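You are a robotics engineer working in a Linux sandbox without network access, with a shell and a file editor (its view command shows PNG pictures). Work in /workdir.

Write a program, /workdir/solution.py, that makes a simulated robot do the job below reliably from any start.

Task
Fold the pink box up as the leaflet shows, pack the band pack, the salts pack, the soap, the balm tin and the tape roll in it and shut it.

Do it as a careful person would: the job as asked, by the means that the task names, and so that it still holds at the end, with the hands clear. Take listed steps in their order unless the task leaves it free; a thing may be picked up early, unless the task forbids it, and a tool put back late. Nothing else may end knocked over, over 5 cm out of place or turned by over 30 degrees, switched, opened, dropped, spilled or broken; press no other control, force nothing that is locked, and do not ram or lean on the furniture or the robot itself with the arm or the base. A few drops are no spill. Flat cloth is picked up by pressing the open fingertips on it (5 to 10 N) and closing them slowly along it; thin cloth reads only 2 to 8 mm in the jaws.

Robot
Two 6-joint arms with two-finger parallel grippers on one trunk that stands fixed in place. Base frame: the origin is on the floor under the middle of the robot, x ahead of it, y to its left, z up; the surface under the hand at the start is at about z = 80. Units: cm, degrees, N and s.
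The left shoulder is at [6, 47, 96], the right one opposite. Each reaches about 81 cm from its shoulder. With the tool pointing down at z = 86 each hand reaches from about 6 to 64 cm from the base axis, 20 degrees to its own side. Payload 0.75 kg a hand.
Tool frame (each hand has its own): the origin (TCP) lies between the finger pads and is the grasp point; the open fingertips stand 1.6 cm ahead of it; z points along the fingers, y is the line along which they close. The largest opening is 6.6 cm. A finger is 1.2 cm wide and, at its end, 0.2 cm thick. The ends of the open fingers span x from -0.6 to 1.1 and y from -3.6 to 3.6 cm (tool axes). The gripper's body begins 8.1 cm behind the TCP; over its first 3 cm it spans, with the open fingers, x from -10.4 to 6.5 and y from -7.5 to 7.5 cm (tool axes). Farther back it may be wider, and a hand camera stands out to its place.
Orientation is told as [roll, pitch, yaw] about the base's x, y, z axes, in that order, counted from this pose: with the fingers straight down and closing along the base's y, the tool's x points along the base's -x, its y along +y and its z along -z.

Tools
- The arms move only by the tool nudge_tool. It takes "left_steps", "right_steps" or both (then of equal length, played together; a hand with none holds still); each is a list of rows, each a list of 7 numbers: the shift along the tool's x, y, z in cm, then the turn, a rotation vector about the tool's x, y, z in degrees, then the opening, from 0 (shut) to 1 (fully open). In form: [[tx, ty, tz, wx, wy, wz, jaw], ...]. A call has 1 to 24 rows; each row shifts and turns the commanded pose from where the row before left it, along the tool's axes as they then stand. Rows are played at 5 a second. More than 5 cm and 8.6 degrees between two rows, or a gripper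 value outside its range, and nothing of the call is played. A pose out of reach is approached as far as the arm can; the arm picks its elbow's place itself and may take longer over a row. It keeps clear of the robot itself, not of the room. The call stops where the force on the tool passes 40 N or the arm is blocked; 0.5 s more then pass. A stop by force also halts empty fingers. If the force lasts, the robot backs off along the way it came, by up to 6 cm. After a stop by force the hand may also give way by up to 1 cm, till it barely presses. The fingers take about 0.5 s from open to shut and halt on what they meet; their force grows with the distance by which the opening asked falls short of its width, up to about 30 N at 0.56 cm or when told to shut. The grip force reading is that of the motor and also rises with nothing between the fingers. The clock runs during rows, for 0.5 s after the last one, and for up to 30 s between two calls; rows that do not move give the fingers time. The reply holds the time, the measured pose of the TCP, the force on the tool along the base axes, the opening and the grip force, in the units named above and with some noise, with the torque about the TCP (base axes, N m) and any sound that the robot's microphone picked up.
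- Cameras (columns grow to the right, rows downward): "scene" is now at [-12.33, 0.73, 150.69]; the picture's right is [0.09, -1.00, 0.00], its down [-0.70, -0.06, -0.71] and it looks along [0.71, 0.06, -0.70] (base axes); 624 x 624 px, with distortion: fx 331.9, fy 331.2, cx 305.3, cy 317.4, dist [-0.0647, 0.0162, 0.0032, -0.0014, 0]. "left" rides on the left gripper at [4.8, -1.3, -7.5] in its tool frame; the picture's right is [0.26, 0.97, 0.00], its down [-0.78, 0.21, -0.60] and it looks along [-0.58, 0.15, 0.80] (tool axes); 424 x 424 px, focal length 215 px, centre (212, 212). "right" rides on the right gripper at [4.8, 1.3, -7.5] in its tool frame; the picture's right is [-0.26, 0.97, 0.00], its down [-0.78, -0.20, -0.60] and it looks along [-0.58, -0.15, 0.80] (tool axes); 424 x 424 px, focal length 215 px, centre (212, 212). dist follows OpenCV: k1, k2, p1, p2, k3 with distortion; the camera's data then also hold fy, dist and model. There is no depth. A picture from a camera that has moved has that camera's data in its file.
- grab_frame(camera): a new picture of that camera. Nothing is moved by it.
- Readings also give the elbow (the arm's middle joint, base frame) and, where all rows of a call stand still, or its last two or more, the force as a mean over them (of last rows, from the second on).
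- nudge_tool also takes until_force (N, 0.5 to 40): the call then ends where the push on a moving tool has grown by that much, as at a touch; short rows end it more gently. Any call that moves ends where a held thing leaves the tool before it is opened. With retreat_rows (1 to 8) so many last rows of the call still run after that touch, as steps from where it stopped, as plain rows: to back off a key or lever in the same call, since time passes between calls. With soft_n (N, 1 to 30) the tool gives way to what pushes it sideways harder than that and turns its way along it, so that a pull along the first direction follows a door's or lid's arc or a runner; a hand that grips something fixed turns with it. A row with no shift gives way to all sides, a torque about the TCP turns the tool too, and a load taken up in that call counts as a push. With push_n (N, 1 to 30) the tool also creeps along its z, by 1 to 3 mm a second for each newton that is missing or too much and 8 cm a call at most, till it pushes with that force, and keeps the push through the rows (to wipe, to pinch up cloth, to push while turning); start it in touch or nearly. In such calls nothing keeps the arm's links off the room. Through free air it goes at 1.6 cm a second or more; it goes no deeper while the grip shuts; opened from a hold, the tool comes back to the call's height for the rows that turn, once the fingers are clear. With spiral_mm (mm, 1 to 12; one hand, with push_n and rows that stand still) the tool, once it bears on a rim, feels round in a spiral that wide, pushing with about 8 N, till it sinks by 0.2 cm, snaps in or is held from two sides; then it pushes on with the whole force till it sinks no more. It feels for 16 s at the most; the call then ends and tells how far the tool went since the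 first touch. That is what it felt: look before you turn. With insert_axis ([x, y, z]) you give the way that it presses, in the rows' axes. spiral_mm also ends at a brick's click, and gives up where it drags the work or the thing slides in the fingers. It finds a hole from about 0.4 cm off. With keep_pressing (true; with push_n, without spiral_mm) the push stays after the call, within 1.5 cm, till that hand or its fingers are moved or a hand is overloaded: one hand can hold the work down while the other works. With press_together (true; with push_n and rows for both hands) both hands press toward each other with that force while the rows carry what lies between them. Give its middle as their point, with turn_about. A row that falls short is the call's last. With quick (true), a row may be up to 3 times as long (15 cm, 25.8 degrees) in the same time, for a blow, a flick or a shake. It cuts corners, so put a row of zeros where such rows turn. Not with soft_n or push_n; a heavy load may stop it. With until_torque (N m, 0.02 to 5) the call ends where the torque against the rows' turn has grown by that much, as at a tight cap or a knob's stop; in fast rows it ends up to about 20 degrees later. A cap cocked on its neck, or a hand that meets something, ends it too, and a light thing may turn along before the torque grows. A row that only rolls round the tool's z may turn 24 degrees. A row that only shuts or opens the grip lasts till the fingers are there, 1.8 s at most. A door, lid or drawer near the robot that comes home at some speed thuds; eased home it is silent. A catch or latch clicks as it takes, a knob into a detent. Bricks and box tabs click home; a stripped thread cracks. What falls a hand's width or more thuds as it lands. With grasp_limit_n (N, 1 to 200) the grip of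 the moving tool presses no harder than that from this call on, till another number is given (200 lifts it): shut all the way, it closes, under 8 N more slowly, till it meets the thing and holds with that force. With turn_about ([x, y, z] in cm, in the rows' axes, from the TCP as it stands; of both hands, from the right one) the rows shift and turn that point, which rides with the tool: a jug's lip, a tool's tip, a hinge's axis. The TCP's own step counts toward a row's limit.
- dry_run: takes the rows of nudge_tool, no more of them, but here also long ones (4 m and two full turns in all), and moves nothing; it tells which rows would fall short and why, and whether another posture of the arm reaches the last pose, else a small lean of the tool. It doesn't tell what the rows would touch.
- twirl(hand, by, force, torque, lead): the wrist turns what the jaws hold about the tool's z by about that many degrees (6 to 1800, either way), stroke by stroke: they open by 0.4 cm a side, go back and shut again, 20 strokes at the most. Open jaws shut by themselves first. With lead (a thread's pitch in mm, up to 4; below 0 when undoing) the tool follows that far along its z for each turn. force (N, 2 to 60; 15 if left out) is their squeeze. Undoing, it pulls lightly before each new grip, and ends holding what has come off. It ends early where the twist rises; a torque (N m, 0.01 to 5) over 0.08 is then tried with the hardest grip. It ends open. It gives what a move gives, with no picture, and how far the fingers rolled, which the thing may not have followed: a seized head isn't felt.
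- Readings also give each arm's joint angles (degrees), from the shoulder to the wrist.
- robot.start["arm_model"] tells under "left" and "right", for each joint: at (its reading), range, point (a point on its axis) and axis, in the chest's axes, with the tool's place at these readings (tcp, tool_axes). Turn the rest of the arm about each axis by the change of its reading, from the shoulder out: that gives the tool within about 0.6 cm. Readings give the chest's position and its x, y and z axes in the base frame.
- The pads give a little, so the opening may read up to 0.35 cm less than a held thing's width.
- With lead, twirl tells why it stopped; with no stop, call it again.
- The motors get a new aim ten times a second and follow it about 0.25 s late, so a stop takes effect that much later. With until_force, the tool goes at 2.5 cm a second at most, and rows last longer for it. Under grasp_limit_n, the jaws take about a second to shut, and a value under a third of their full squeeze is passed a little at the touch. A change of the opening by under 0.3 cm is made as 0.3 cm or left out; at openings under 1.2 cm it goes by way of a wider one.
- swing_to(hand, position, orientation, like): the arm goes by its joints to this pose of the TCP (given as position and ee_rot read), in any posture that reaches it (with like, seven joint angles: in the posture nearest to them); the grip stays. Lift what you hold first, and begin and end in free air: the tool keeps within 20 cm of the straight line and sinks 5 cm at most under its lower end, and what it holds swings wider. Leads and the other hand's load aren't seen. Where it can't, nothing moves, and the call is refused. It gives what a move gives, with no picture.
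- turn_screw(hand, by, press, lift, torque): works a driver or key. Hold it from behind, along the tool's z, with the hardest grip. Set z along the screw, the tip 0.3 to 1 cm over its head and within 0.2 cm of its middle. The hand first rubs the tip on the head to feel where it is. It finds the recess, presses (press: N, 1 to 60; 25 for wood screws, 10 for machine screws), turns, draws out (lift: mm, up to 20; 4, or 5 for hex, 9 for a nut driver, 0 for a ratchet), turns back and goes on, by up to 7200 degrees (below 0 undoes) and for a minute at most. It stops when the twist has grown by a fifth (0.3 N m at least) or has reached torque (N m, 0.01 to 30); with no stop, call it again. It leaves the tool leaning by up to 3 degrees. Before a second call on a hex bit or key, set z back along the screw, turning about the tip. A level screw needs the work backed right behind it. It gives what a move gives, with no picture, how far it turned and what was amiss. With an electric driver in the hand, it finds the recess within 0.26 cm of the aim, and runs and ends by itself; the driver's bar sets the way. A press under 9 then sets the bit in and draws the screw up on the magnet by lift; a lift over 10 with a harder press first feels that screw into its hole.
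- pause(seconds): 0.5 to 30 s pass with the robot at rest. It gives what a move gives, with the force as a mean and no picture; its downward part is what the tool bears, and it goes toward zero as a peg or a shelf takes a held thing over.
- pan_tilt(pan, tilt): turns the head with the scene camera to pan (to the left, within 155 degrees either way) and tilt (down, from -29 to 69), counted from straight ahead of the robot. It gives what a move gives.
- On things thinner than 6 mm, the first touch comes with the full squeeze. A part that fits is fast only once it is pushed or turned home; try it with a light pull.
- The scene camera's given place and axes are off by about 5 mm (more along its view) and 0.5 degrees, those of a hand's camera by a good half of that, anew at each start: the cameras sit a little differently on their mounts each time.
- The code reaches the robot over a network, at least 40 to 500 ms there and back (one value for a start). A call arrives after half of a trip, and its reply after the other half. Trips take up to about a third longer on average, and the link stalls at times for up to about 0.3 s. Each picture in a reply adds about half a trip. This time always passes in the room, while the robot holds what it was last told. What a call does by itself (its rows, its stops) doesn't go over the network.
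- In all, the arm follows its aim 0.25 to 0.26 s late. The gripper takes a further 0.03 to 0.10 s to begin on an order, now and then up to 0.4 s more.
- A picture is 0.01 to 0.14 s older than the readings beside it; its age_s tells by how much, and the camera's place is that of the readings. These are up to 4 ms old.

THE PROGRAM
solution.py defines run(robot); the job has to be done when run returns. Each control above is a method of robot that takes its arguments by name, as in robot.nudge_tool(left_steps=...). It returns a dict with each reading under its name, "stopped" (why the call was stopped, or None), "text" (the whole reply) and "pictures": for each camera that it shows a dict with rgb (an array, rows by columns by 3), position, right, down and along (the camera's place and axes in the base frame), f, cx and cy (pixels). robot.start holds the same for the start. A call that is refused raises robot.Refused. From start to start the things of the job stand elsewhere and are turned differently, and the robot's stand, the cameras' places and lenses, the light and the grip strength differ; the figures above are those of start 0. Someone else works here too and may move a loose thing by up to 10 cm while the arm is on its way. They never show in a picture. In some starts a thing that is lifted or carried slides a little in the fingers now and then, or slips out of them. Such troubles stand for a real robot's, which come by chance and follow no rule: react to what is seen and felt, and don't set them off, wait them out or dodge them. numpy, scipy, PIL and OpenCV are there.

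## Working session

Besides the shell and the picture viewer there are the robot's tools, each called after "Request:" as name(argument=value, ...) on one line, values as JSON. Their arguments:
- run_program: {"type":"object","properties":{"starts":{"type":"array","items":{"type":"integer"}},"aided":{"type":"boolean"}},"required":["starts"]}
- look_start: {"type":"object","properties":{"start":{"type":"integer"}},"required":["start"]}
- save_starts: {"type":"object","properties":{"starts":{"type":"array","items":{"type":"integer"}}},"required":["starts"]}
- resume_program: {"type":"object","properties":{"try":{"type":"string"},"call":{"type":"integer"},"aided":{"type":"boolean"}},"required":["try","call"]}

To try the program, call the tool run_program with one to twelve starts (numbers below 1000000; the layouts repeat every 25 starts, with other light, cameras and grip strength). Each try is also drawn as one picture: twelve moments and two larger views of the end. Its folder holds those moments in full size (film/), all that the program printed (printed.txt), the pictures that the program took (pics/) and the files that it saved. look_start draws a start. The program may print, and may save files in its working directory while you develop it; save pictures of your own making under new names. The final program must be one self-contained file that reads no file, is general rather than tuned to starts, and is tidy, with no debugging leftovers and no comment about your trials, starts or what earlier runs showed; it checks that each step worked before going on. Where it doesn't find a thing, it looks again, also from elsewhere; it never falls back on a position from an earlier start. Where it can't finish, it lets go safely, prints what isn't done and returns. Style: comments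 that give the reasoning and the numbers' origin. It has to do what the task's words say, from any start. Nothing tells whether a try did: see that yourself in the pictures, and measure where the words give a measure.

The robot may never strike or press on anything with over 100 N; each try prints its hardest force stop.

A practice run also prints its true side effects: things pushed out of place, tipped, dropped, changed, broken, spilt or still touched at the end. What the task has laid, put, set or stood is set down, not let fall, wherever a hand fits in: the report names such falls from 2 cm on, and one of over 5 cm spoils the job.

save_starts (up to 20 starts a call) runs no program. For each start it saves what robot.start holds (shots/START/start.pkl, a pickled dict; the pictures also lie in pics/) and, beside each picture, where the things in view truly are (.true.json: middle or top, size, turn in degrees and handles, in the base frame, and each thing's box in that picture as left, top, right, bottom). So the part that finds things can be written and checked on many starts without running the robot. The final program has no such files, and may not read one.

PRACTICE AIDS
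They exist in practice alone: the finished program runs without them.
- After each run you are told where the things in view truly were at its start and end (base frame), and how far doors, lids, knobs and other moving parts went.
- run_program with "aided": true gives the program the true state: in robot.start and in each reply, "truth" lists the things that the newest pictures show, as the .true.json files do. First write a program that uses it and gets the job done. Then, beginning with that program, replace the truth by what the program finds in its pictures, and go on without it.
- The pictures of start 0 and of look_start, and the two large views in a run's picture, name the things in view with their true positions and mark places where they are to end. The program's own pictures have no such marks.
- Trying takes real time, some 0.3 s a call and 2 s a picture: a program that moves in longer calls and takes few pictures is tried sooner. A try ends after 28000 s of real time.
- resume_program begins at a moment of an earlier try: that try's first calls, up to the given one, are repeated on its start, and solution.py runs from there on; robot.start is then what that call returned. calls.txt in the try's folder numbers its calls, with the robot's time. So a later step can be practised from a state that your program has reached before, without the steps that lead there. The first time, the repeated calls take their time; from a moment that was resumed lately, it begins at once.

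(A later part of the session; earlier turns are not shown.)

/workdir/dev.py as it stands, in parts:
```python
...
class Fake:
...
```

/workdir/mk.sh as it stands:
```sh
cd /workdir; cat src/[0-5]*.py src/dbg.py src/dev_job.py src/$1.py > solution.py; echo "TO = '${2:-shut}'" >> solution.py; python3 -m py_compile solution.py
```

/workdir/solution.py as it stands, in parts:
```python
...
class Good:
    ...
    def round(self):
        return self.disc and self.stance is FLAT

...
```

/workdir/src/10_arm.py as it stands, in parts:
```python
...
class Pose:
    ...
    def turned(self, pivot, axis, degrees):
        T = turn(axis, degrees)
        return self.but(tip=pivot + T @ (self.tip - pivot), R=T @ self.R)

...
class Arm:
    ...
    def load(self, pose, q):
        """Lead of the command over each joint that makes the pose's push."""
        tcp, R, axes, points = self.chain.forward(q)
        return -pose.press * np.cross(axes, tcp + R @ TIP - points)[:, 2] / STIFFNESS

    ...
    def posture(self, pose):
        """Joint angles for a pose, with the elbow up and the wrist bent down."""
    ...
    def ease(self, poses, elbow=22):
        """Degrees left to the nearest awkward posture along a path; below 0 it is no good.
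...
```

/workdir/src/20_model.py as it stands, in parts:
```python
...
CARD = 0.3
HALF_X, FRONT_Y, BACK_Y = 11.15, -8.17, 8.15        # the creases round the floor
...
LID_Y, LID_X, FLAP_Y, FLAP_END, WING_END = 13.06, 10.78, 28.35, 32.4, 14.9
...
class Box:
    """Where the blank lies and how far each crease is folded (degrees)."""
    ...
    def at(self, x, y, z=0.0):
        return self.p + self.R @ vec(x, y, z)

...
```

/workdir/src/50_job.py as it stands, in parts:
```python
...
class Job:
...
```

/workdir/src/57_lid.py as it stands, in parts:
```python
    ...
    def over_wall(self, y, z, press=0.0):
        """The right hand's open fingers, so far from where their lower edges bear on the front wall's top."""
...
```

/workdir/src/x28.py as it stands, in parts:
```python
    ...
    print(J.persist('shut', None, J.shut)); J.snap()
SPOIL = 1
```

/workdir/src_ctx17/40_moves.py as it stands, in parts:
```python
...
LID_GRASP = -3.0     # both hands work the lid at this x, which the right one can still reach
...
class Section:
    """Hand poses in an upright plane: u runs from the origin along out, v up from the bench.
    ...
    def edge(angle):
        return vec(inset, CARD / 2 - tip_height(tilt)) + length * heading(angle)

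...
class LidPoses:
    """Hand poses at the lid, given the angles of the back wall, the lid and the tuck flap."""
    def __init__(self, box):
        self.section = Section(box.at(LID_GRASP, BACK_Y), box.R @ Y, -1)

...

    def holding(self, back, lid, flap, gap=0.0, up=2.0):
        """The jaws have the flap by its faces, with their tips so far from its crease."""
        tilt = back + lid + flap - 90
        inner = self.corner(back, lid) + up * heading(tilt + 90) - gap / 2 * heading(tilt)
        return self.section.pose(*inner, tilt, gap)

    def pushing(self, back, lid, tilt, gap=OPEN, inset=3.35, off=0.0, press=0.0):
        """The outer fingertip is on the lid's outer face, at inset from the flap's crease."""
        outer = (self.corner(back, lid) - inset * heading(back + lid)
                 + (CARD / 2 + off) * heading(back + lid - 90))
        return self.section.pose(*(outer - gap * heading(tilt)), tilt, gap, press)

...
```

```bash
cd /workdir; cut -c1-200 runs/101_start504/printed.txt | grep -v "^ *$" | tail -n +9 | head -60
```

```text
look 25 r s260/277 h154/190 box [40.4 22.2] -0.4 ([0.1 0.2])  | ERR 
   clamped err [ 0.1 -0.2 -0.1] w6.5/6.6 gf 0.1 F [ 8 13 22] [40.3, 22.0] top=94
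look 32 l s205/219 h71/73 box [40.2 22.2] -0.7 ([-0.1  0.2])  | ERR 
snap ([40.3, 22.0, 80.1], 0.0, 0) top=94 front=90 side-=92 flap=68 side+=90 wing-=99 backE-=80 wing+=99
spoilt ([40.3, 22.0, 80.1], 0.0, 0) lid=59.1 flap=78.0 back ear-=81.0 w 0.23 err [0.1 0.2 0.1]
look 53 l s261/279 h66/73 box [40.2 22.2] -0.6 ([-0.1  0.2]) flap=65 lid=29 back=-0 | ERR 
look 56 r s264/281 h156/202 box [40.2 22.2] -0.4 ([-0.1  0.2])  | ERR 
   clamped err [-0.3 -0.2 -0.4] w6.4/6.6 gf 0.0 F [ 7 11 18] [40.3, 21.9] top=95 side-=90
look 63 l s204/220 h68/76 box [40.2 22.1] -0.6 ([-0.1  0.2])  | ERR 
   flap held err [ 0.  -0.1  0.1] w0.3/0.0 gf 3.9 F [5 1 0] [40.3, 21.9] top=95 side-=90
   back up err [ 0.1 -0.   0.1] w0.2/0.0 gf 12.2 F [-8  8  0] [40.2, 21.9] flap=56 top=95 lid=72 side-=90
look 75 l s197/217 h60/78 box [40.  21.3] -0.5 ([-0.1  0.2]) lid=26 back=4 | ERR 
Trying to shut: the back wall does not stay up.
   sync r
look 86 l s264/283 h57/74 box [40.  21.3] -0.3 ([-0.1  0.2]) flap=62 lid=28 back=3 | ERR 
look 89 r s264/283 h154/206 box [40.  21.3] -0.2 ([-0.1  0.2])  | ERR 
   clamped err [ 0.1 -0.3 -0.1] w6.5/6.6 gf 0.3 F [ 8  7 19] [40.1, 21.1] top=95 side-=90 flap=60 lid=32
look 96 l s200/219 h57/74 box [40.  21.3] -0.2 ([-0.1  0.2])  | ERR 
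   flap held err [ 0.3 -0.1  0.1] w0.2/0.0 gf 32.8 F [4 0 0] [40.1, 21.1] top=95 lid=32 side-=90
   back up err [-0.  -0.2  0.2] w0.2/0.0 gf 14.0 F [-10   8  -1] [40.0, 22.0] flap=49 top=95 lid=73 side-=90
look 108 l s193/216 h55/75 box [40.1 22.1] -0.0 ([0.1 0.3]) lid=21 back=14 | ERR lid=-15
   over 50 err [ 0.1 -0.2  0.2] w6.6/6.6 gf 0.1 F [ 8  5 -5] [39.9, 21.6] flap=57 top=95 lid=55 side-=90
   over 72 err [0.2 0.1 0.2] w6.6/6.6 gf 0.1 F [ 9  5 -1] [39.9, 21.6] top=95 side-=90 lid=71
   over 92 err [-0.  -0.   0.2] w6.6/6.6 gf 0.0 F [ 7  2 -3] [39.9, 21.6] top=95 side-=90 backE+=94 flap=72
   over 112 err [0.1 0.2 0.3] w6.6/6.6 gf 0.0 F [ 0  0 -5] [39.9, 21.6] top=95 side-=90 backE+=94 back=-2
   over 128 err [ 0.2  0.2 -0. ] w6.6/6.6 gf 0.0 F [-8  4 -1] [39.9, 21.6] top=95 side-=90 backE+=94 back=-2
   tucked err [0.2 0.1 0. ] w3.1/3.2 gf 0.1 F [-9 13  0] [39.9, 21.6] top=95 side-=90 backE+=94 back=0 lid=34
   released err [ 0.2 -0.1  0.1] w3.4/3.5 gf 0.1 F [ 10 -12  -1] [39.9, 21.6] top=95 side-=90 backE+=94 back=0 lid=34
   down err [ 0.2 -0.   0.5] w5.4/5.5 gf 0.0 F [ 9 -9 -1] [39.9, 21.6] top=95 side-=90 backE+=94 back=0 lid=34
   pressed err [-0.3  0.2 -0.5] w5.4/5.5 gf 0.1 F [0 0 3] [39.9, 21.6] top=95 side-=90 back=0 backE+=94 lid=34
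Trying to shut: the lid has sprung open again.
look 135 l s259/281 h77/90 box [39.8 21.8] 0.2 ([-0.1  0.2]) flap=73 lid=31 back=2 | ERR 
look 138 r s259/281 h155/209 box [39.8 21.8] 0.2 ([-0.1  0.2])  | ERR 
   clamped err [ 0.  -0.3 -0.1] w6.5/6.6 gf 0.0 F [-2 -1 14] [39.9, 21.6] top=95 side-=90
look 145 l s202/218 h69/86 box [39.8 21.8] 0.3 ([-0.1  0.2])  | ERR 
   flap held err [-0.1  0.   0.1] w0.4/0.0 gf 0.7 F [ 8  0 -1] [39.9, 21.6] top=95 lid=34 side-=90
   back up err [-0.1 -0.2  0.2] w0.2/0.0 gf 13.0 F [-10   8   0] [39.9, 22.4] flap=61 top=95 lid=74 side-=90
look 156 l s190/220 h63/92 box [40.3 22.6] -0.3 ([0.3 0.4]) lid=22 back=15 | ERR flap=7 lid=-15
   over 50 err [0.1 0.  0.1] w6.6/6.6 gf 0.0 F [ 8  5 -4] [40.0, 22.1] flap=64 top=95 lid=52 side-=90
   over 72 err [0.1 0.1 0.2] w6.6/6.6 gf 0.0 F [ 9  5 -3] [40.0, 22.1] top=95 flap=64 lid=72 side-=90
   over 92 err [0.  0.2 0.2] w6.6/6.6 gf 0.1 F [10  3 -2] [40.0, 22.0] top=95 flap=73 side-=90 lid=81
   over 112 err [0.  0.2 0.1] w6.6/6.6 gf 0.1 F [ 2  0 -6] [39.9, 22.0] top=95 side-=90 back=-3
   over 128 err [0.1 0.1 0. ] w6.6/6.6 gf 0.0 F [-8  4 -1] [39.9, 22.0] top=95 side-=90 back=-3
   tucked err [ 0.2  0.1 -0. ] w3.1/3.2 gf 0.1 F [-9 13  1] [40.0, 22.2] top=95 side-=90 back=0 lid=35
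   released err [ 0.1  0.1 -0. ] w3.4/3.5 gf 0.1 F [ 10 -11  -2] [40.0, 22.1] top=95 side-=90 back=0 lid=35
   down err [0.1 0.  0.2] w5.5/5.5 gf 0.1 F [ 9 -8 -2] [40.0, 21.3] top=95 side-=90 backE+=94 back=0 lid=35
   pressed err [-0.1  0.1 -0.4] w5.5/5.5 gf 0.1 F [-7  5  1] [40.0, 21.3] top=95 side-=90 back=0 backE+=94 lid=35
Trying to shut: the lid has sprung open again.
look 182 l s255/278 h72/87 box [39.9 21.5] 0.8 ([-0.1  0.2]) flap=73 lid=33 back=1 | ERR 
look 185 r s243/268 h154/205 box [39.9 21.5] 0.9 ([-0.1  0.2])  | ERR 
   clamped err [-0.  -0.2 -0.1] w6.4/6.6 gf 0.1 F [ 4  8 19] [40.0, 21.3] top=95 side-=90
look 192 l s198/218 h72/89 box [39.9 21.6] 0.9 ([-0.1  0.3])  | ERR 
   flap held err [ 0.1  0.  -0.1] w0.2/0.0 gf 32.9 F [-8  4  1] [40.0, 21.3] top=95 side-=90
   back up err [0.  0.  0.1] w0.2/0.0 gf 11.4 F [-8  8  0] [40.0, 21.6] flap=62 top=95 lid=74 side-=90
look 203 l s184/218 h59/89 box [40.1 21.3] 0.7 ([0.2 0.4]) lid=26 back=8 | ERR back=9
Trying to shut: the back wall does not stay up.
look 211 l s234/256 h60/74 box [39.9 21. ] 1.2 ([-0.   0.2]) flap=67 lid=34 back=0 | ERR 
look 214 r s236/257 h161/208 box [39.9 21. ] 1.5 ([-0.   0.2])  | ERR 
   clamped err [-0.2 -0.2 -0.4] w6.5/6.6 gf 0.1 F [ 1  1 16] [39.9, 20.6] top=95 side-=90
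look 221 l s192/212 h64/75 box [39.9 20.8] 1.3 ([-0.   0.2])  | ERR 
```

```bash
cd /workdir && sed -i 's/^SPOIL = 1/SPOIL = 0/' src/x28.py && sh mk.sh x28
```

```text
(no output)
```

Request:
resume_program(try="097_start504", call=691, aided=true)

```text
start 504: the program ran to its end; ended at 1725 s after 273 calls; force stops 0; side effects: none; picture: runs/102_start504/film.png
truly, at the start (base frame, cm): pink box middle [51.1, 28.3, 80.1], turned -13.0 degrees; band pack middle [52.9, 1.3, 81.5], turned -87.0 degrees; pink box inside top [51.1, 28.5, 80.3], turned -13.0 degrees; salts pack middle [45.5, 1.4, 81.6], turned -94.0 degrees; soap middle [38.2, 1.3, 81.3], turned -88.0 degrees; balm tin middle [49.4, -8.6, 81.3], turned -90.0 degrees; tape roll middle [40.9, -8.6, 81.6], turned -90.0 degrees; dark goods tray middle [45.4, -3.4, 80.5], turned -90.0 degrees; pink box left front ear middle [35.4, 20.9, 80.1], turned to -0.0 degrees (shut 90.0, open 0.0); pink box left side middle [37.8, 31.3, 80.1], turned to 0.0 degrees (shut 90.0, open 0.0); pink box front wall middle [48.7, 17.9, 80.1], turned to -0.0 degrees (shut 90.0, open 0.0); pink box wall top middle [48.1, 15.2, 80.1], turned to -0.0 degrees (shut 90.0, open 0.0); pink box inner wall middle [47.5, 12.6, 80.1], turned to -0.0 degrees (shut 90.0, open 0.0); add key middle [63.1, -5.5, 85.9], slid to -0.0 (shut 0.0, open 0.2); start key middle [63.1, -9.5, 85.9], slid to -0.0 (shut 0.0, open 0.2); pink box left back ear middle [40.2, 41.6, 80.1], turned to 0.0 degrees (shut 90.0, open 0.0)
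truly, at the end (base frame, cm): pink box middle [39.9, 16.1, 80.2], turned 3.0 degrees; band pack middle [34.1, 18.9, 81.4], turned 4.0 degrees; pink box inside top [39.9, 16.3, 80.3], turned 3.0 degrees; salts pack middle [34.0, 13.3, 81.5], turned 6.0 degrees; soap middle [44.2, 18.5, 81.3], turned -2.0 degrees; balm tin middle [40.3, 12.2, 81.3], turned -46.0 degrees; tape roll middle [47.4, 11.5, 81.6], turned -44.0 degrees; pink box lid flap middle [38.7, 41.7, 91.2], turned to 56.8 degrees (shut 90.0, open 0.0); pink box left lid wing middle [28.6, 34.2, 86.5], turned to 98.8 degrees (shut 90.0, open 0.0); pink box lid middle [39.0, 35.5, 84.8], turned to 30.7 degrees (shut 90.0, open 0.0); pink box right lid wing middle [49.4, 35.2, 86.6], turned to 98.6 degrees (shut 90.0, open 0.0); pink box left back ear middle [31.1, 24.0, 82.6], turned to 81.8 degrees (shut 90.0, open 0.0); pink box back wall middle [39.4, 26.7, 80.3], turned to 3.9 degrees (shut 90.0, open 0.0); pink box right back ear middle [47.9, 24.1, 82.6], turned to 94.2 degrees (shut 90.0, open 0.0); pink box left side middle [28.7, 15.6, 82.6], turned to 89.9 degrees (shut 90.0, open 0.0); pink box right side middle [51.0, 16.6, 82.6], turned to 89.9 degrees (shut 90.0, open 0.0)
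truly, parts that move: pink box left front ear turns from 90 (shut) to 0 (open) degrees: -0 at the start, -0 to 89.6 on the way, 89.6 at the end; pink box left side turns from 90 (shut) to 0 (open) degrees: 0 at the start, 0 to 91.6 on the way, 89.9 at the end; pink box front wall turns from 90 (shut) to 0 (open) degrees: -0 at the start, -0 to 89.8 on the way, 89.4 at the end; pink box wall top turns from 90 (shut) to 0 (open) degrees: -0 at the start, -0 to 95.3 on the way, 95 at the end; pink box inner wall turns from 90 (shut) to 0 (open) degrees: -0 at the start, -0 to 87.5 on the way, 84.1 at the end; add key slides from 0 (shut) to 2 (open) mm: -0 at the start, -0 to -0 on the way, -0 at the end; start key slides from 0 (shut) to 2 (open) mm: -0 at the start, -0 to -0 on the way, -0 at the end; pink box left back ear turns from 90 (shut) to 0 (open) degrees: 0 at the start, 0 to 81.8 on the way, 81.8 at the end
```

```bash
cd /workdir; cut -c1-200 runs/102_start504/printed.txt | grep -v "^ *$" | tail -n +10 | head -30; grep -h "STOP" runs/09[26]_*/printed.txt | grep -o "[0-9]* N" | sort -n | uniq -c | tail -12
```

```text
   clamped err [-0.2 -0.2 -0.5] w6.4/6.6 gf 0.1 F [ 9 11 20] [40.2, 21.7] top=95
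look 32 l s199/214 h69/76 box [40.2 21.8] -0.6 ([0.  0.1])  | ERR 
   flap held err [-0.2 -0.2 -0.1] w0.4/0.0 gf 0.2 F [ 6  3 -4] [40.2, 21.7] flap=70 top=95
   back up err [0.1 0.  0.1] w0.2/0.0 gf 13.2 F [-9  8  0] [40.3, 21.4] flap=58 top=95 lid=63 side-=90
look 46 l s183/214 h60/83 box [40.3 21.6] -0.9 ([0.1 0.6]) lid=9 back=29 | ERR lid=-22 back=23
   over 50 err [-0.1 -0.1  0.2] w6.6/6.6 gf 0.9 F [ 9  4 -5] [40.1, 20.7] flap=64 top=95 side-=90 lid=46
   over 72 err [0.  0.1 0.2] w6.5/6.6 gf 0.0 F [ 9  5 -2] [40.1, 20.7] top=95 flap=64 side-=90 lid=62
   over 92 err [-0.1  0.1  0.3] w6.5/6.6 gf 0.1 F [ 9  2 -2] [40.1, 20.7] top=95 side-=90 flap=74 lid=40 back=5
   over 112 err [0.  0.3 0.1] w6.5/6.6 gf 0.0 F [ 2  1 -6] [40.1, 20.7] top=95 side-=90 back=2 backE+=94
   over 128 err [ 0.2  0.3 -0.1] w6.5/6.6 gf 0.0 F [-8  5 -1] [40.1, 20.7] top=95 side-=90 back=2 backE+=94
   tucked err [ 0.2  0.1 -0. ] w3.2/3.2 gf 0.0 F [-10  14   1] [40.2, 20.3] top=95 side-=90 backE+=94 back=3 lid=28
   released err [-0.1 -0.1  0. ] w3.5/3.5 gf 0.0 F [  9 -11  -3] [40.2, 20.3] top=95 side-=90 back=3 backE+=94 lid=28
   down err [0.1 0.  0.3] w5.3/5.5 gf 0.1 F [10 -8 -3] [40.2, 20.3] top=95 side-=90 backE+=94 back=3 lid=28
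   pressed err [-0.2  0.2 -0.6] w5.3/5.5 gf 0.0 F [-1  0  2] [40.2, 20.3] top=95 side-=90 back=3 backE+=94 lid=28
Trying to shut: the lid has sprung open again.
look 72 l s260/283 h76/100 box [40.1 20.4] -0.9 ([-0.1  0.1]) flap=75 lid=23 back=7 | ERR 
look 75 r s256/280 h151/204 box [40.2 20.4] -0.7 ([-0.   0.1])  | ERR 
   clamped err [-0.1 -0.3 -0.1] w6.5/6.6 gf 0.1 F [ 3  5 21] [40.2, 20.3] top=95 side-=90 flap=72 back=3
look 82 l s200/219 h55/76 box [40.1 20.4] -0.9 ([-0.1  0.1])  | ERR 
   flap held err [ 0.3 -0.1  0.3] w0.7/0.0 gf 0.1 F [ 4 -1 -5] [40.2, 20.3] flap=72 top=95 lid=28 side-=90
   back up err [-0.1 -0.1  0.1] w0.2/0.0 gf 14.9 F [-10   8  -1] [40.1, 21.0] flap=64 top=95 lid=66 side-=90
look 93 l s194/221 h70/87 box [40.3 21. ] 0.1 ([0.1 0.3]) lid=22 back=15 | ERR lid=-10
   over 50 err [-0.2 -0.   0.2] w6.6/6.6 gf 0.1 F [ 8  4 -6] [40.2, 20.6] flap=67 top=95 lid=48 side-=90
   over 72 err [0.  0.2 0.1] w6.6/6.6 gf 0.1 F [10  4 -3] [40.2, 20.6] top=95 flap=67 lid=66 side-=90
   over 92 err [0.2 0.2 0.3] w6.6/6.6 gf 0.0 F [ 1  3 -5] [40.2, 20.6] top=95 flap=76 side-=90 lid=69
   over 112 err [0.2 0.2 0. ] w6.6/6.6 gf 0.0 F [-8  3 -1] [40.2, 20.6] top=95 side-=90 backE+=94 back=3
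   over 128 err [ 0.3  0.2 -0. ] w6.6/6.6 gf 0.2 F [-9  5 -1] [40.2, 20.6] top=95 side-=90 backE+=94 back=3
   tucked err [0.1 0.  0.1] w3.1/3.2 gf 0.1 F [-9 14  0] [40.2, 20.6] top=95 side-=90 backE+=94 back=3 lid=30
   released err [-0.1 -0.3  0. ] w3.4/3.5 gf 0.1 F [  9 -12  -2] [40.2, 20.6] top=95 side-=90 backE+=94 back=3 lid=30
   down err [ 0.1 -0.2  0.5] w5.4/5.5 gf 0.1 F [ 9 -9 -2] [40.2, 20.5] top=95 side-=90 backE+=94 back=3 lid=30
      2 40 N
      1 42 N
      1 43 N
      1 44 N
      1 45 N
      1 46 N
      4 48 N
      1 49 N
      2 50 N
      1 52 N
```

```bash
cd /workdir && python3 - <<'E'
import glob,json,cv2,numpy as np
fs=sorted(glob.glob('runs/097_start504/pics/*_left.json')); out=[]
for f in fs:
    d=json.load(open(f)); r=d['right']
    n=int(f.split('/')[-1][:3]); g='runs/097_start504/pics/%03d_scene.png'%(n-1)
    if abs(r[0])>.9 and glob.glob(g): out.append((n,round(r[0],1),g))
a=[o for o in out if o[1]>0][-1]; b=[o for o in out if o[1]<0][-1]
ims=[cv2.resize(cv2.imread(o[2])[150:450,60:360],None,fx=1.7,fy=1.7,interpolation=cv2.INTER_CUBIC) for o in (a,b)]
g=sorted(glob.glob('runs/100_start504/pics/*_scene.png'))[-1]
ims.append(cv2.resize(cv2.imread(g)[170:470,120:420],None,fx=1.7,fy=1.7,interpolation=cv2.INTER_CUBIC))
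cv2.imwrite('m.png',np.hstack(ims))
E
```

```text
(no output)
```

View /workdir/m.png

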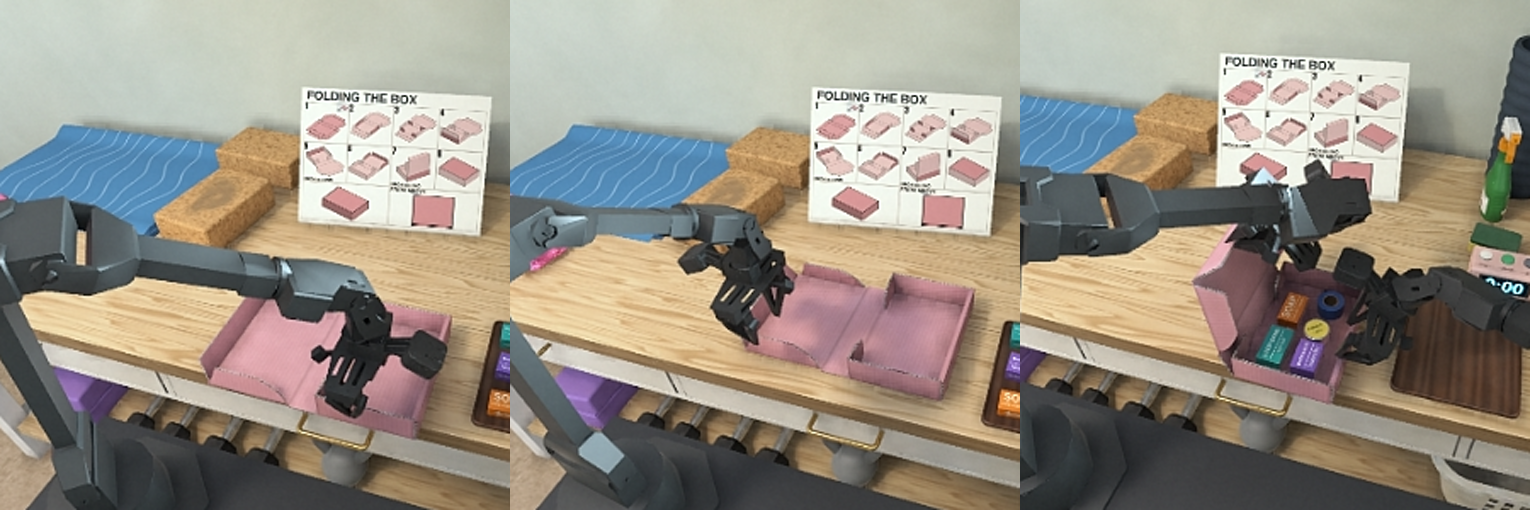

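```bash
cd /workdir && python3 - <<'E'
from ed import sub
s=open('src/40_moves.py').read()
a=s.index('    def holding(self, back'); b=s.index('    def pushing(')
s=s[:a]+'''    def holding(self, back, lid, lean, tip=0.0):
        """The jaws have the near wing, 4.4 cm from the lid's crease, where it is just deep enough.

        The wing may swivel between the pads: the hand leans forward by lean, whatever the lid
        does. tip is how far the box is tipped over its front edge.
        """
        box, axis = self.box, self.box.R @ X
        pose = Section(box.at(-LID_X, LID_Y + 4.4), -axis, SIDE).pose(-0.1, 1.0, box.angle["wing-"] - 90, 0)
        for y, z, degrees in ((LID_Y + 4.4, 2.2, lean - tip - back - lid), (LID_Y, CARD / 2, lid),
                              (BACK_Y, CARD / 2, back), (FRONT_Y, 0, tip)):
            pose = pose.turned(box.at(0, y, z), axis, degrees)
        return pose

'''+s[b:]
s=s.replace("        self.section = Section(box.at(LID_GRASP, BACK_Y), box.R @ Y, -1)","        self.box, self.section = box, Section(box.at(LID_GRASP, BACK_Y), box.R @ Y, -1)")
open('src/40_moves.py','w').write(s)
E
cat > t_w.py <<'E'
import dev
from dev import *
J=Job(Fake(pickle.load(open('shots/4/start.pkl','rb'))))
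for y in (20.5,22,29):
  for side in (1,-1):
    dev.SIDE=side; J.box=Box(40,y,0); J.box.angle['wing-']=98; at=LidPoses(J.box)
    P=[at.holding(0,0,-10),at.holding(20,8,8,3),at.holding(55,7,28,2)]
    print(y,side,P[0].R[:,0],J.left.ease(P),[np.degrees(J.left.posture(p)[0]).round() for p in P],P[-1].tip)
  print(J.right.ease([J.over_wall(0,0)]), J.over_wall(0,0).R[:,2])
E
python3 t_w.py
```

```text
20.5 1 [ 0.    0.98 -0.17] 31.723150819462752 [array([ 13.,   4., 137.,  16.,  46., -90.]), array([ 28.,   1., 128.,  -4.,  62., -59.]), array([ 44.,  11., 113., -14.,  82., -39.])] [29.32 31.96 88.63]
20.5 -1 [ 0.   -0.98  0.17] 28.49255014294107 [array([ 11.,   4., 137.,  16.,  46.,  89.]), array([ 27.,   1., 128.,  -4.,  62., 120.]), array([ 43.,  10., 114., -14.,  82., 141.])] [29.32 31.96 88.63]
12.921014413504707 [ 0.    0.64 -0.77]
22 1 [ 0.    0.98 -0.17] 32.08518456185093 [array([  9.,   4., 138.,  15.,  46., -93.]), array([ 26.,   0., 129.,  -4.,  61., -61.]), array([ 42.,  10., 115., -15.,  81., -40.])] [29.32 33.46 88.63]
22 -1 [ 0.   -0.98  0.17] 29.749832018681616 [array([  8.,   4., 138.,  15.,  46.,  86.]), array([ 25.,  -0., 130.,  -4.,  61., 118.]), array([ 42.,   9., 116., -15.,  81., 139.])] [29.32 33.46 88.63]
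9.30583386596772 [ 0.    0.64 -0.77]
29 1 [ 0.    0.98 -0.17] 34.01858316191144 [array([  -6.,    4.,  138.,   12.,   48., -105.]), array([ 12.,  -3., 134.,  -7.,  59., -73.]), array([ 33.,   3., 125., -19.,  76., -47.])] [29.32 40.46 88.63]
29 -1 [ 0.   -0.98  0.17] 34.090731634476015 [array([ -7.,   4., 138.,  12.,  48.,  73.]), array([ 11.,  -4., 134.,  -7.,  59., 106.]), array([ 32.,   2., 125., -19.,  76., 132.])] [29.32 40.46 88.63]
-1.4219301768233095 [ 0.    0.87 -0.5 ]
```

```bash
cd /workdir; cat src/57_lid.py; grep -n "class LidPoses" -A120 src/40_moves.py
```

```text
    # ------------------------------------------------------------ shutting

    def over_wall(self, y, z, press=0.0):
        """The right hand's open fingers, so far from where their lower edges bear on the front wall's top."""
        for lean in range(40, 61, 4):
            pose = Pose(self.box.at(LID_GRASP, FRONT_Y + 1.0, WALL + CARD + 0.5),
                        self.box.R @ turn(Z, 90) @ turn(Y, -lean) @ DOWN, OPEN)
            if self.right.ease([pose]) > 2:
                break
        return pose.but(self.box.R @ vec(0, y, z), press=press)

    def hold_box(self):
        """The packed box is lighter than its creases are stiff: unheld, it would tip or slide."""
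        arm = self.right
        for press in (11, 8, 5):
            arm.travel(self.over_wall(-6, 3.3), TABLE + 9)
            self.look(arm)
            arm.move(self.over_wall(0, 2.5), self.over_wall(0, 1.1))
            arm.settle(0.2, 2)
            if arm.move(*ramp(arm.goal, self.over_wall(0, 0, press), 4)):
                self.trace("clamped", arm)
                return
        raise Trouble("the box could not be held down")

    def look_at_lid(self, hinges, behind=12):
        high = LidPoses.corner(self.box.angle["back"], self.box.angle["lid"])[1] + 13
        self.left.travel(LidPoses(self.box).section.pose(behind, max(15, high), 0, OPEN), CLEAR)
        self.look(self.left, hinges)
        return self.box.angle["back"], self.box.angle["lid"]

    def raise_back(self):
        """Swing the lid up by its flap, along the arc that bends the back wall's crease.

        A fresh crease is stiff till it yields, and soft from then on, so the one that yields
        first takes the whole bend. An arc 2 mm too tight would buckle the lid's crease. So the
        arc is wide enough to tip the box by some degrees, against the hold of the right hand.
        """
        arm, at, flap = self.left, LidPoses(self.box), self.box.angle["flap"]
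        back, lid = self.box.angle["back"], self.box.angle["lid"]
        arm.travel(at.holding(back, lid, flap, 4.0, 6.5), CLEAR)
        arm.move(at.holding(back, lid, flap, 4.0), speed=6)
        arm.settle(0.3, 2)
        arm.move(at.holding(back, lid, flap), rest=8, grasp_limit_n=12)
        self.trace("flap held")
        # A hand that lags behind the flap takes some more of the bend off the lid's crease.
        arc = [(1, 4, 3, 0), (4, 12, 8, 5), (6, 20, 10, 8), (7, 30, 10, 8), (7, 40, 10, 8), (6, 50, 10, 4),
               (4, 60, 10, 0), (2, 70, 10, 0)]
        path = [at.holding(b, l, flap - lag).turned(self.box.at(0, FRONT_Y), self.box.R @ X, tip)
                for tip, b, l, lag in arc if b + l > back + lid]
        if arm.move(*path, speed=5):
            arm.wait(8)
            self.trace("back up")
            arm.move(*[at.holding(b, l, flap).but(0.4 * Z) for b, l in ((58, 6), (48, 3), (40, 0))], speed=8)
        arm.grip(4.0)
        arm.move(arm.goal.but(-5 * arm.goal.R[:, 2]))
        self.box.angle.update(back=28, lid=0)

    def push_over(self):
        """Push the back wall up and the lid down, tuck the flap in and press the lid home."""
        arm, at = self.left, LidPoses(self.box)
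        back, lid = self.box.angle["back"], self.box.angle["lid"]

        def behind(b, l, **place):
            return at.pushing(b, l, max(-70, b + l - 160), **place)

        way = [behind(back, lid, inset=-5, off=2.5), behind(back, lid, inset=2.1, off=1.2)]
        arm.travel(way[0], TABLE + 20)
        arm.move(way[1], speed=8)
        arm.settle(0.3, 2)
        # The back wall goes first: its crease is the softer, and the push has more leverage on it.
        # The flap's edge swings out between the jaws, and passes only if the push is near its crease.
        for b, l, inset in ((40, 10, 2.0), (60, 12, 2.0), (76, 16, 2.1), (82, 30, 2.6), (86, 42, 3.2)):
            if b + l > back + lid:
                done = arm.move(behind(b, l, inset=inset), speed=7)
                self.trace("over %d" % (b + l))
                if not done or np.linalg.norm(arm.pose().tip - arm.goal.tip) > 1.5:
                    arm.move(*way[::-1], speed=7)
                    raise Trouble("the lid jams on its way")
                way.append(arm.goal)
        self.right.move(*ramp(self.right.goal, self.over_wall(0, 1.2), 2), self.over_wall(-5, 1.5))
        self.right.travel(PARKED, TABLE + 7)
        # To pass the front wall the flap must be bent in by 98 degrees. That is done while the
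        # lid is steep, with both fingertips sliding toward the crease, so that the light box
        # is pushed down and not away. Beyond 100 degrees the pinch holds by friction alone.
        high = max(0.0, arm.pose().tip[2] - arm.goal.tip[2])
        done = arm.move(*[at.tucking(*step) for step in (
            (38, self.box.angle["flap"] - 8, 3.3, 3.1), (39, 75, 3.2, 3.0), (41, 90, 3.05, 2.8),
            (44, 105, 2.9, 2.55), (48, 118, 2.75, 2.4), (58, 118, 2.75, 2.4), (68, 118, 2.75, 2.4),
            (77, 114, 2.75, 2.4), (80.5, 110, 2.75, 2.4))], speed=3, rest=2)
        self.trace("tucked")
        # A flap or wing that has landed on a wall keeps the hand from getting down.
        if not done or arm.pose().tip[2] > arm.goal.tip[2] + high + 0.8:
            arm.move(at.pushing(90, 70, 10, 5.5, 2.75), *way[::-1], speed=6)
            raise Trouble("the flap does not go in")
        # The lid goes on down as the flap is let go, or the flap would lever itself out over the wall.
        arm.move(at.pushing(90, 84.5, 20, 3.5, 2.75, press=2), speed=1.5)
        self.trace("released")
        arm.move(at.pushing(90, 88, 0, 5.0, 2.75, press=2), at.pushing(90, 89, -8, 5.5, 2.75), speed=2)
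        self.trace("down")
        self.press_lid(10)
        arm.move(arm.goal.but(14 * Z))

    def press_lid(self, seconds):
        """Held for a while, the creases lose some of the spring that the flap's friction has to bear."""
        arm = self.left
        home = LidPoses(self.box).pushing(90, 90, -10, 5.5, 2.75)
        arm.move(home, speed=2)
        arm.move(home.but(press=4), rest=3)
        arm.wait(seconds)
        self.trace("pressed")
        arm.move(home.but(1.5 * Z), home.but(5 * Z, gap=OPEN), speed=3)

    def close_lid(self):
        anywhere = {"back": (0, 75), "lid": (-15, 66), "flap": (10, 110)}
        self.look_at_lid(anywhere if self.box.angle["back"] + self.box.angle["lid"] > 10 else {"flap": (10, 110)})
        self.hold_box()
        back = self.look_at_lid({})[0]
        if back < 18:
            self.raise_back()
            back = self.look_at_lid({"back": (0, 50), "lid": (-6, 50)})[0]
        if back < 12:
            raise Trouble("the back wall does not stay up")
        self.push_over()
        # The rim of the open box looks much like a shut lid, but the goods give it away.
        views = self.view(), self.view(self.left)
        if any(good.find(view, within=5) for good in self.goods for view in views):
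            raise Trouble("the lid has sprung open again")
        self.box.angle.update(back=90, lid=90, flap=88)

    def shut(self):
        if self.box.angle["back"] < 82:
            self.close_lid()
        for least in (176.5, 172):
            if sum(self.look_at_lid({"lid": (60, 95)}, -2)) > least:
                return
            self.left.travel(LidPoses(self.box).pushing(90, self.box.angle["lid"], -10, 5.5, 2.75, 2.0), CLEAR)
            self.press_lid(28)
        raise Trouble("the lid does not stay down")
109:class LidPoses:
110-    """Hand poses at the lid, given the angles of the back wall, the lid and the tuck flap."""
111-
112-    def __init__(self, box):
113-        self.box, self.section = box, Section(box.at(LID_GRASP, BACK_Y), box.R @ Y, -1)
114-
115-    @staticmethod
116-    def corner(back, lid):
117-        """The crease between the lid and its flap."""
118-        return vec(0, CARD / 2) + WALL * heading(back) + (FLAP_Y - LID_Y) * heading(back + lid)
119-
120-    def holding(self, back, lid, lean, tip=0.0):
121-        """The jaws have the near wing, 4.4 cm from the lid's crease, where it is just deep enough.
122-
123-        The wing may swivel between the pads: the hand leans forward by lean, whatever the lid
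124-        does. tip is how far the box is tipped over its front edge.
125-        """
126-        box, axis = self.box, self.box.R @ X
127-        pose = Section(box.at(-LID_X, LID_Y + 4.4), -axis, SIDE).pose(-0.1, 1.0, box.angle["wing-"] - 90, 0)
128-        for y, z, degrees in ((LID_Y + 4.4, 2.2, lean - tip - back - lid), (LID_Y, CARD / 2, lid),
129-                              (BACK_Y, CARD / 2, back), (FRONT_Y, 0, tip)):
130-            pose = pose.turned(box.at(0, y, z), axis, degrees)
131-        return pose
132-
133-    def pushing(self, back, lid, tilt, gap=OPEN, inset=3.35, off=0.0, press=0.0):
134-        """The outer fingertip is on the lid's outer face, at inset from the flap's crease."""
135-        outer = (self.corner(back, lid) - inset * heading(back + lid)
136-                 + (CARD / 2 + off) * heading(back + lid - 90))
137-        return self.section.pose(*(outer - gap * heading(tilt)), tilt, gap, press)
138-
139-    def tucking(self, lid, flap, on_lid, on_flap):
140-        """The fingertips pinch the lid and the flap, each so far from the crease between them."""
141-        chord = (-on_lid * heading(90 + lid) + CARD / 2 * heading(lid)
142-                 - on_flap * heading(90 + lid + flap) - CARD / 2 * heading(lid + flap))
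143-        return self.pushing(90, lid, bearing(chord), np.linalg.norm(chord), on_lid)
144-
145-
```

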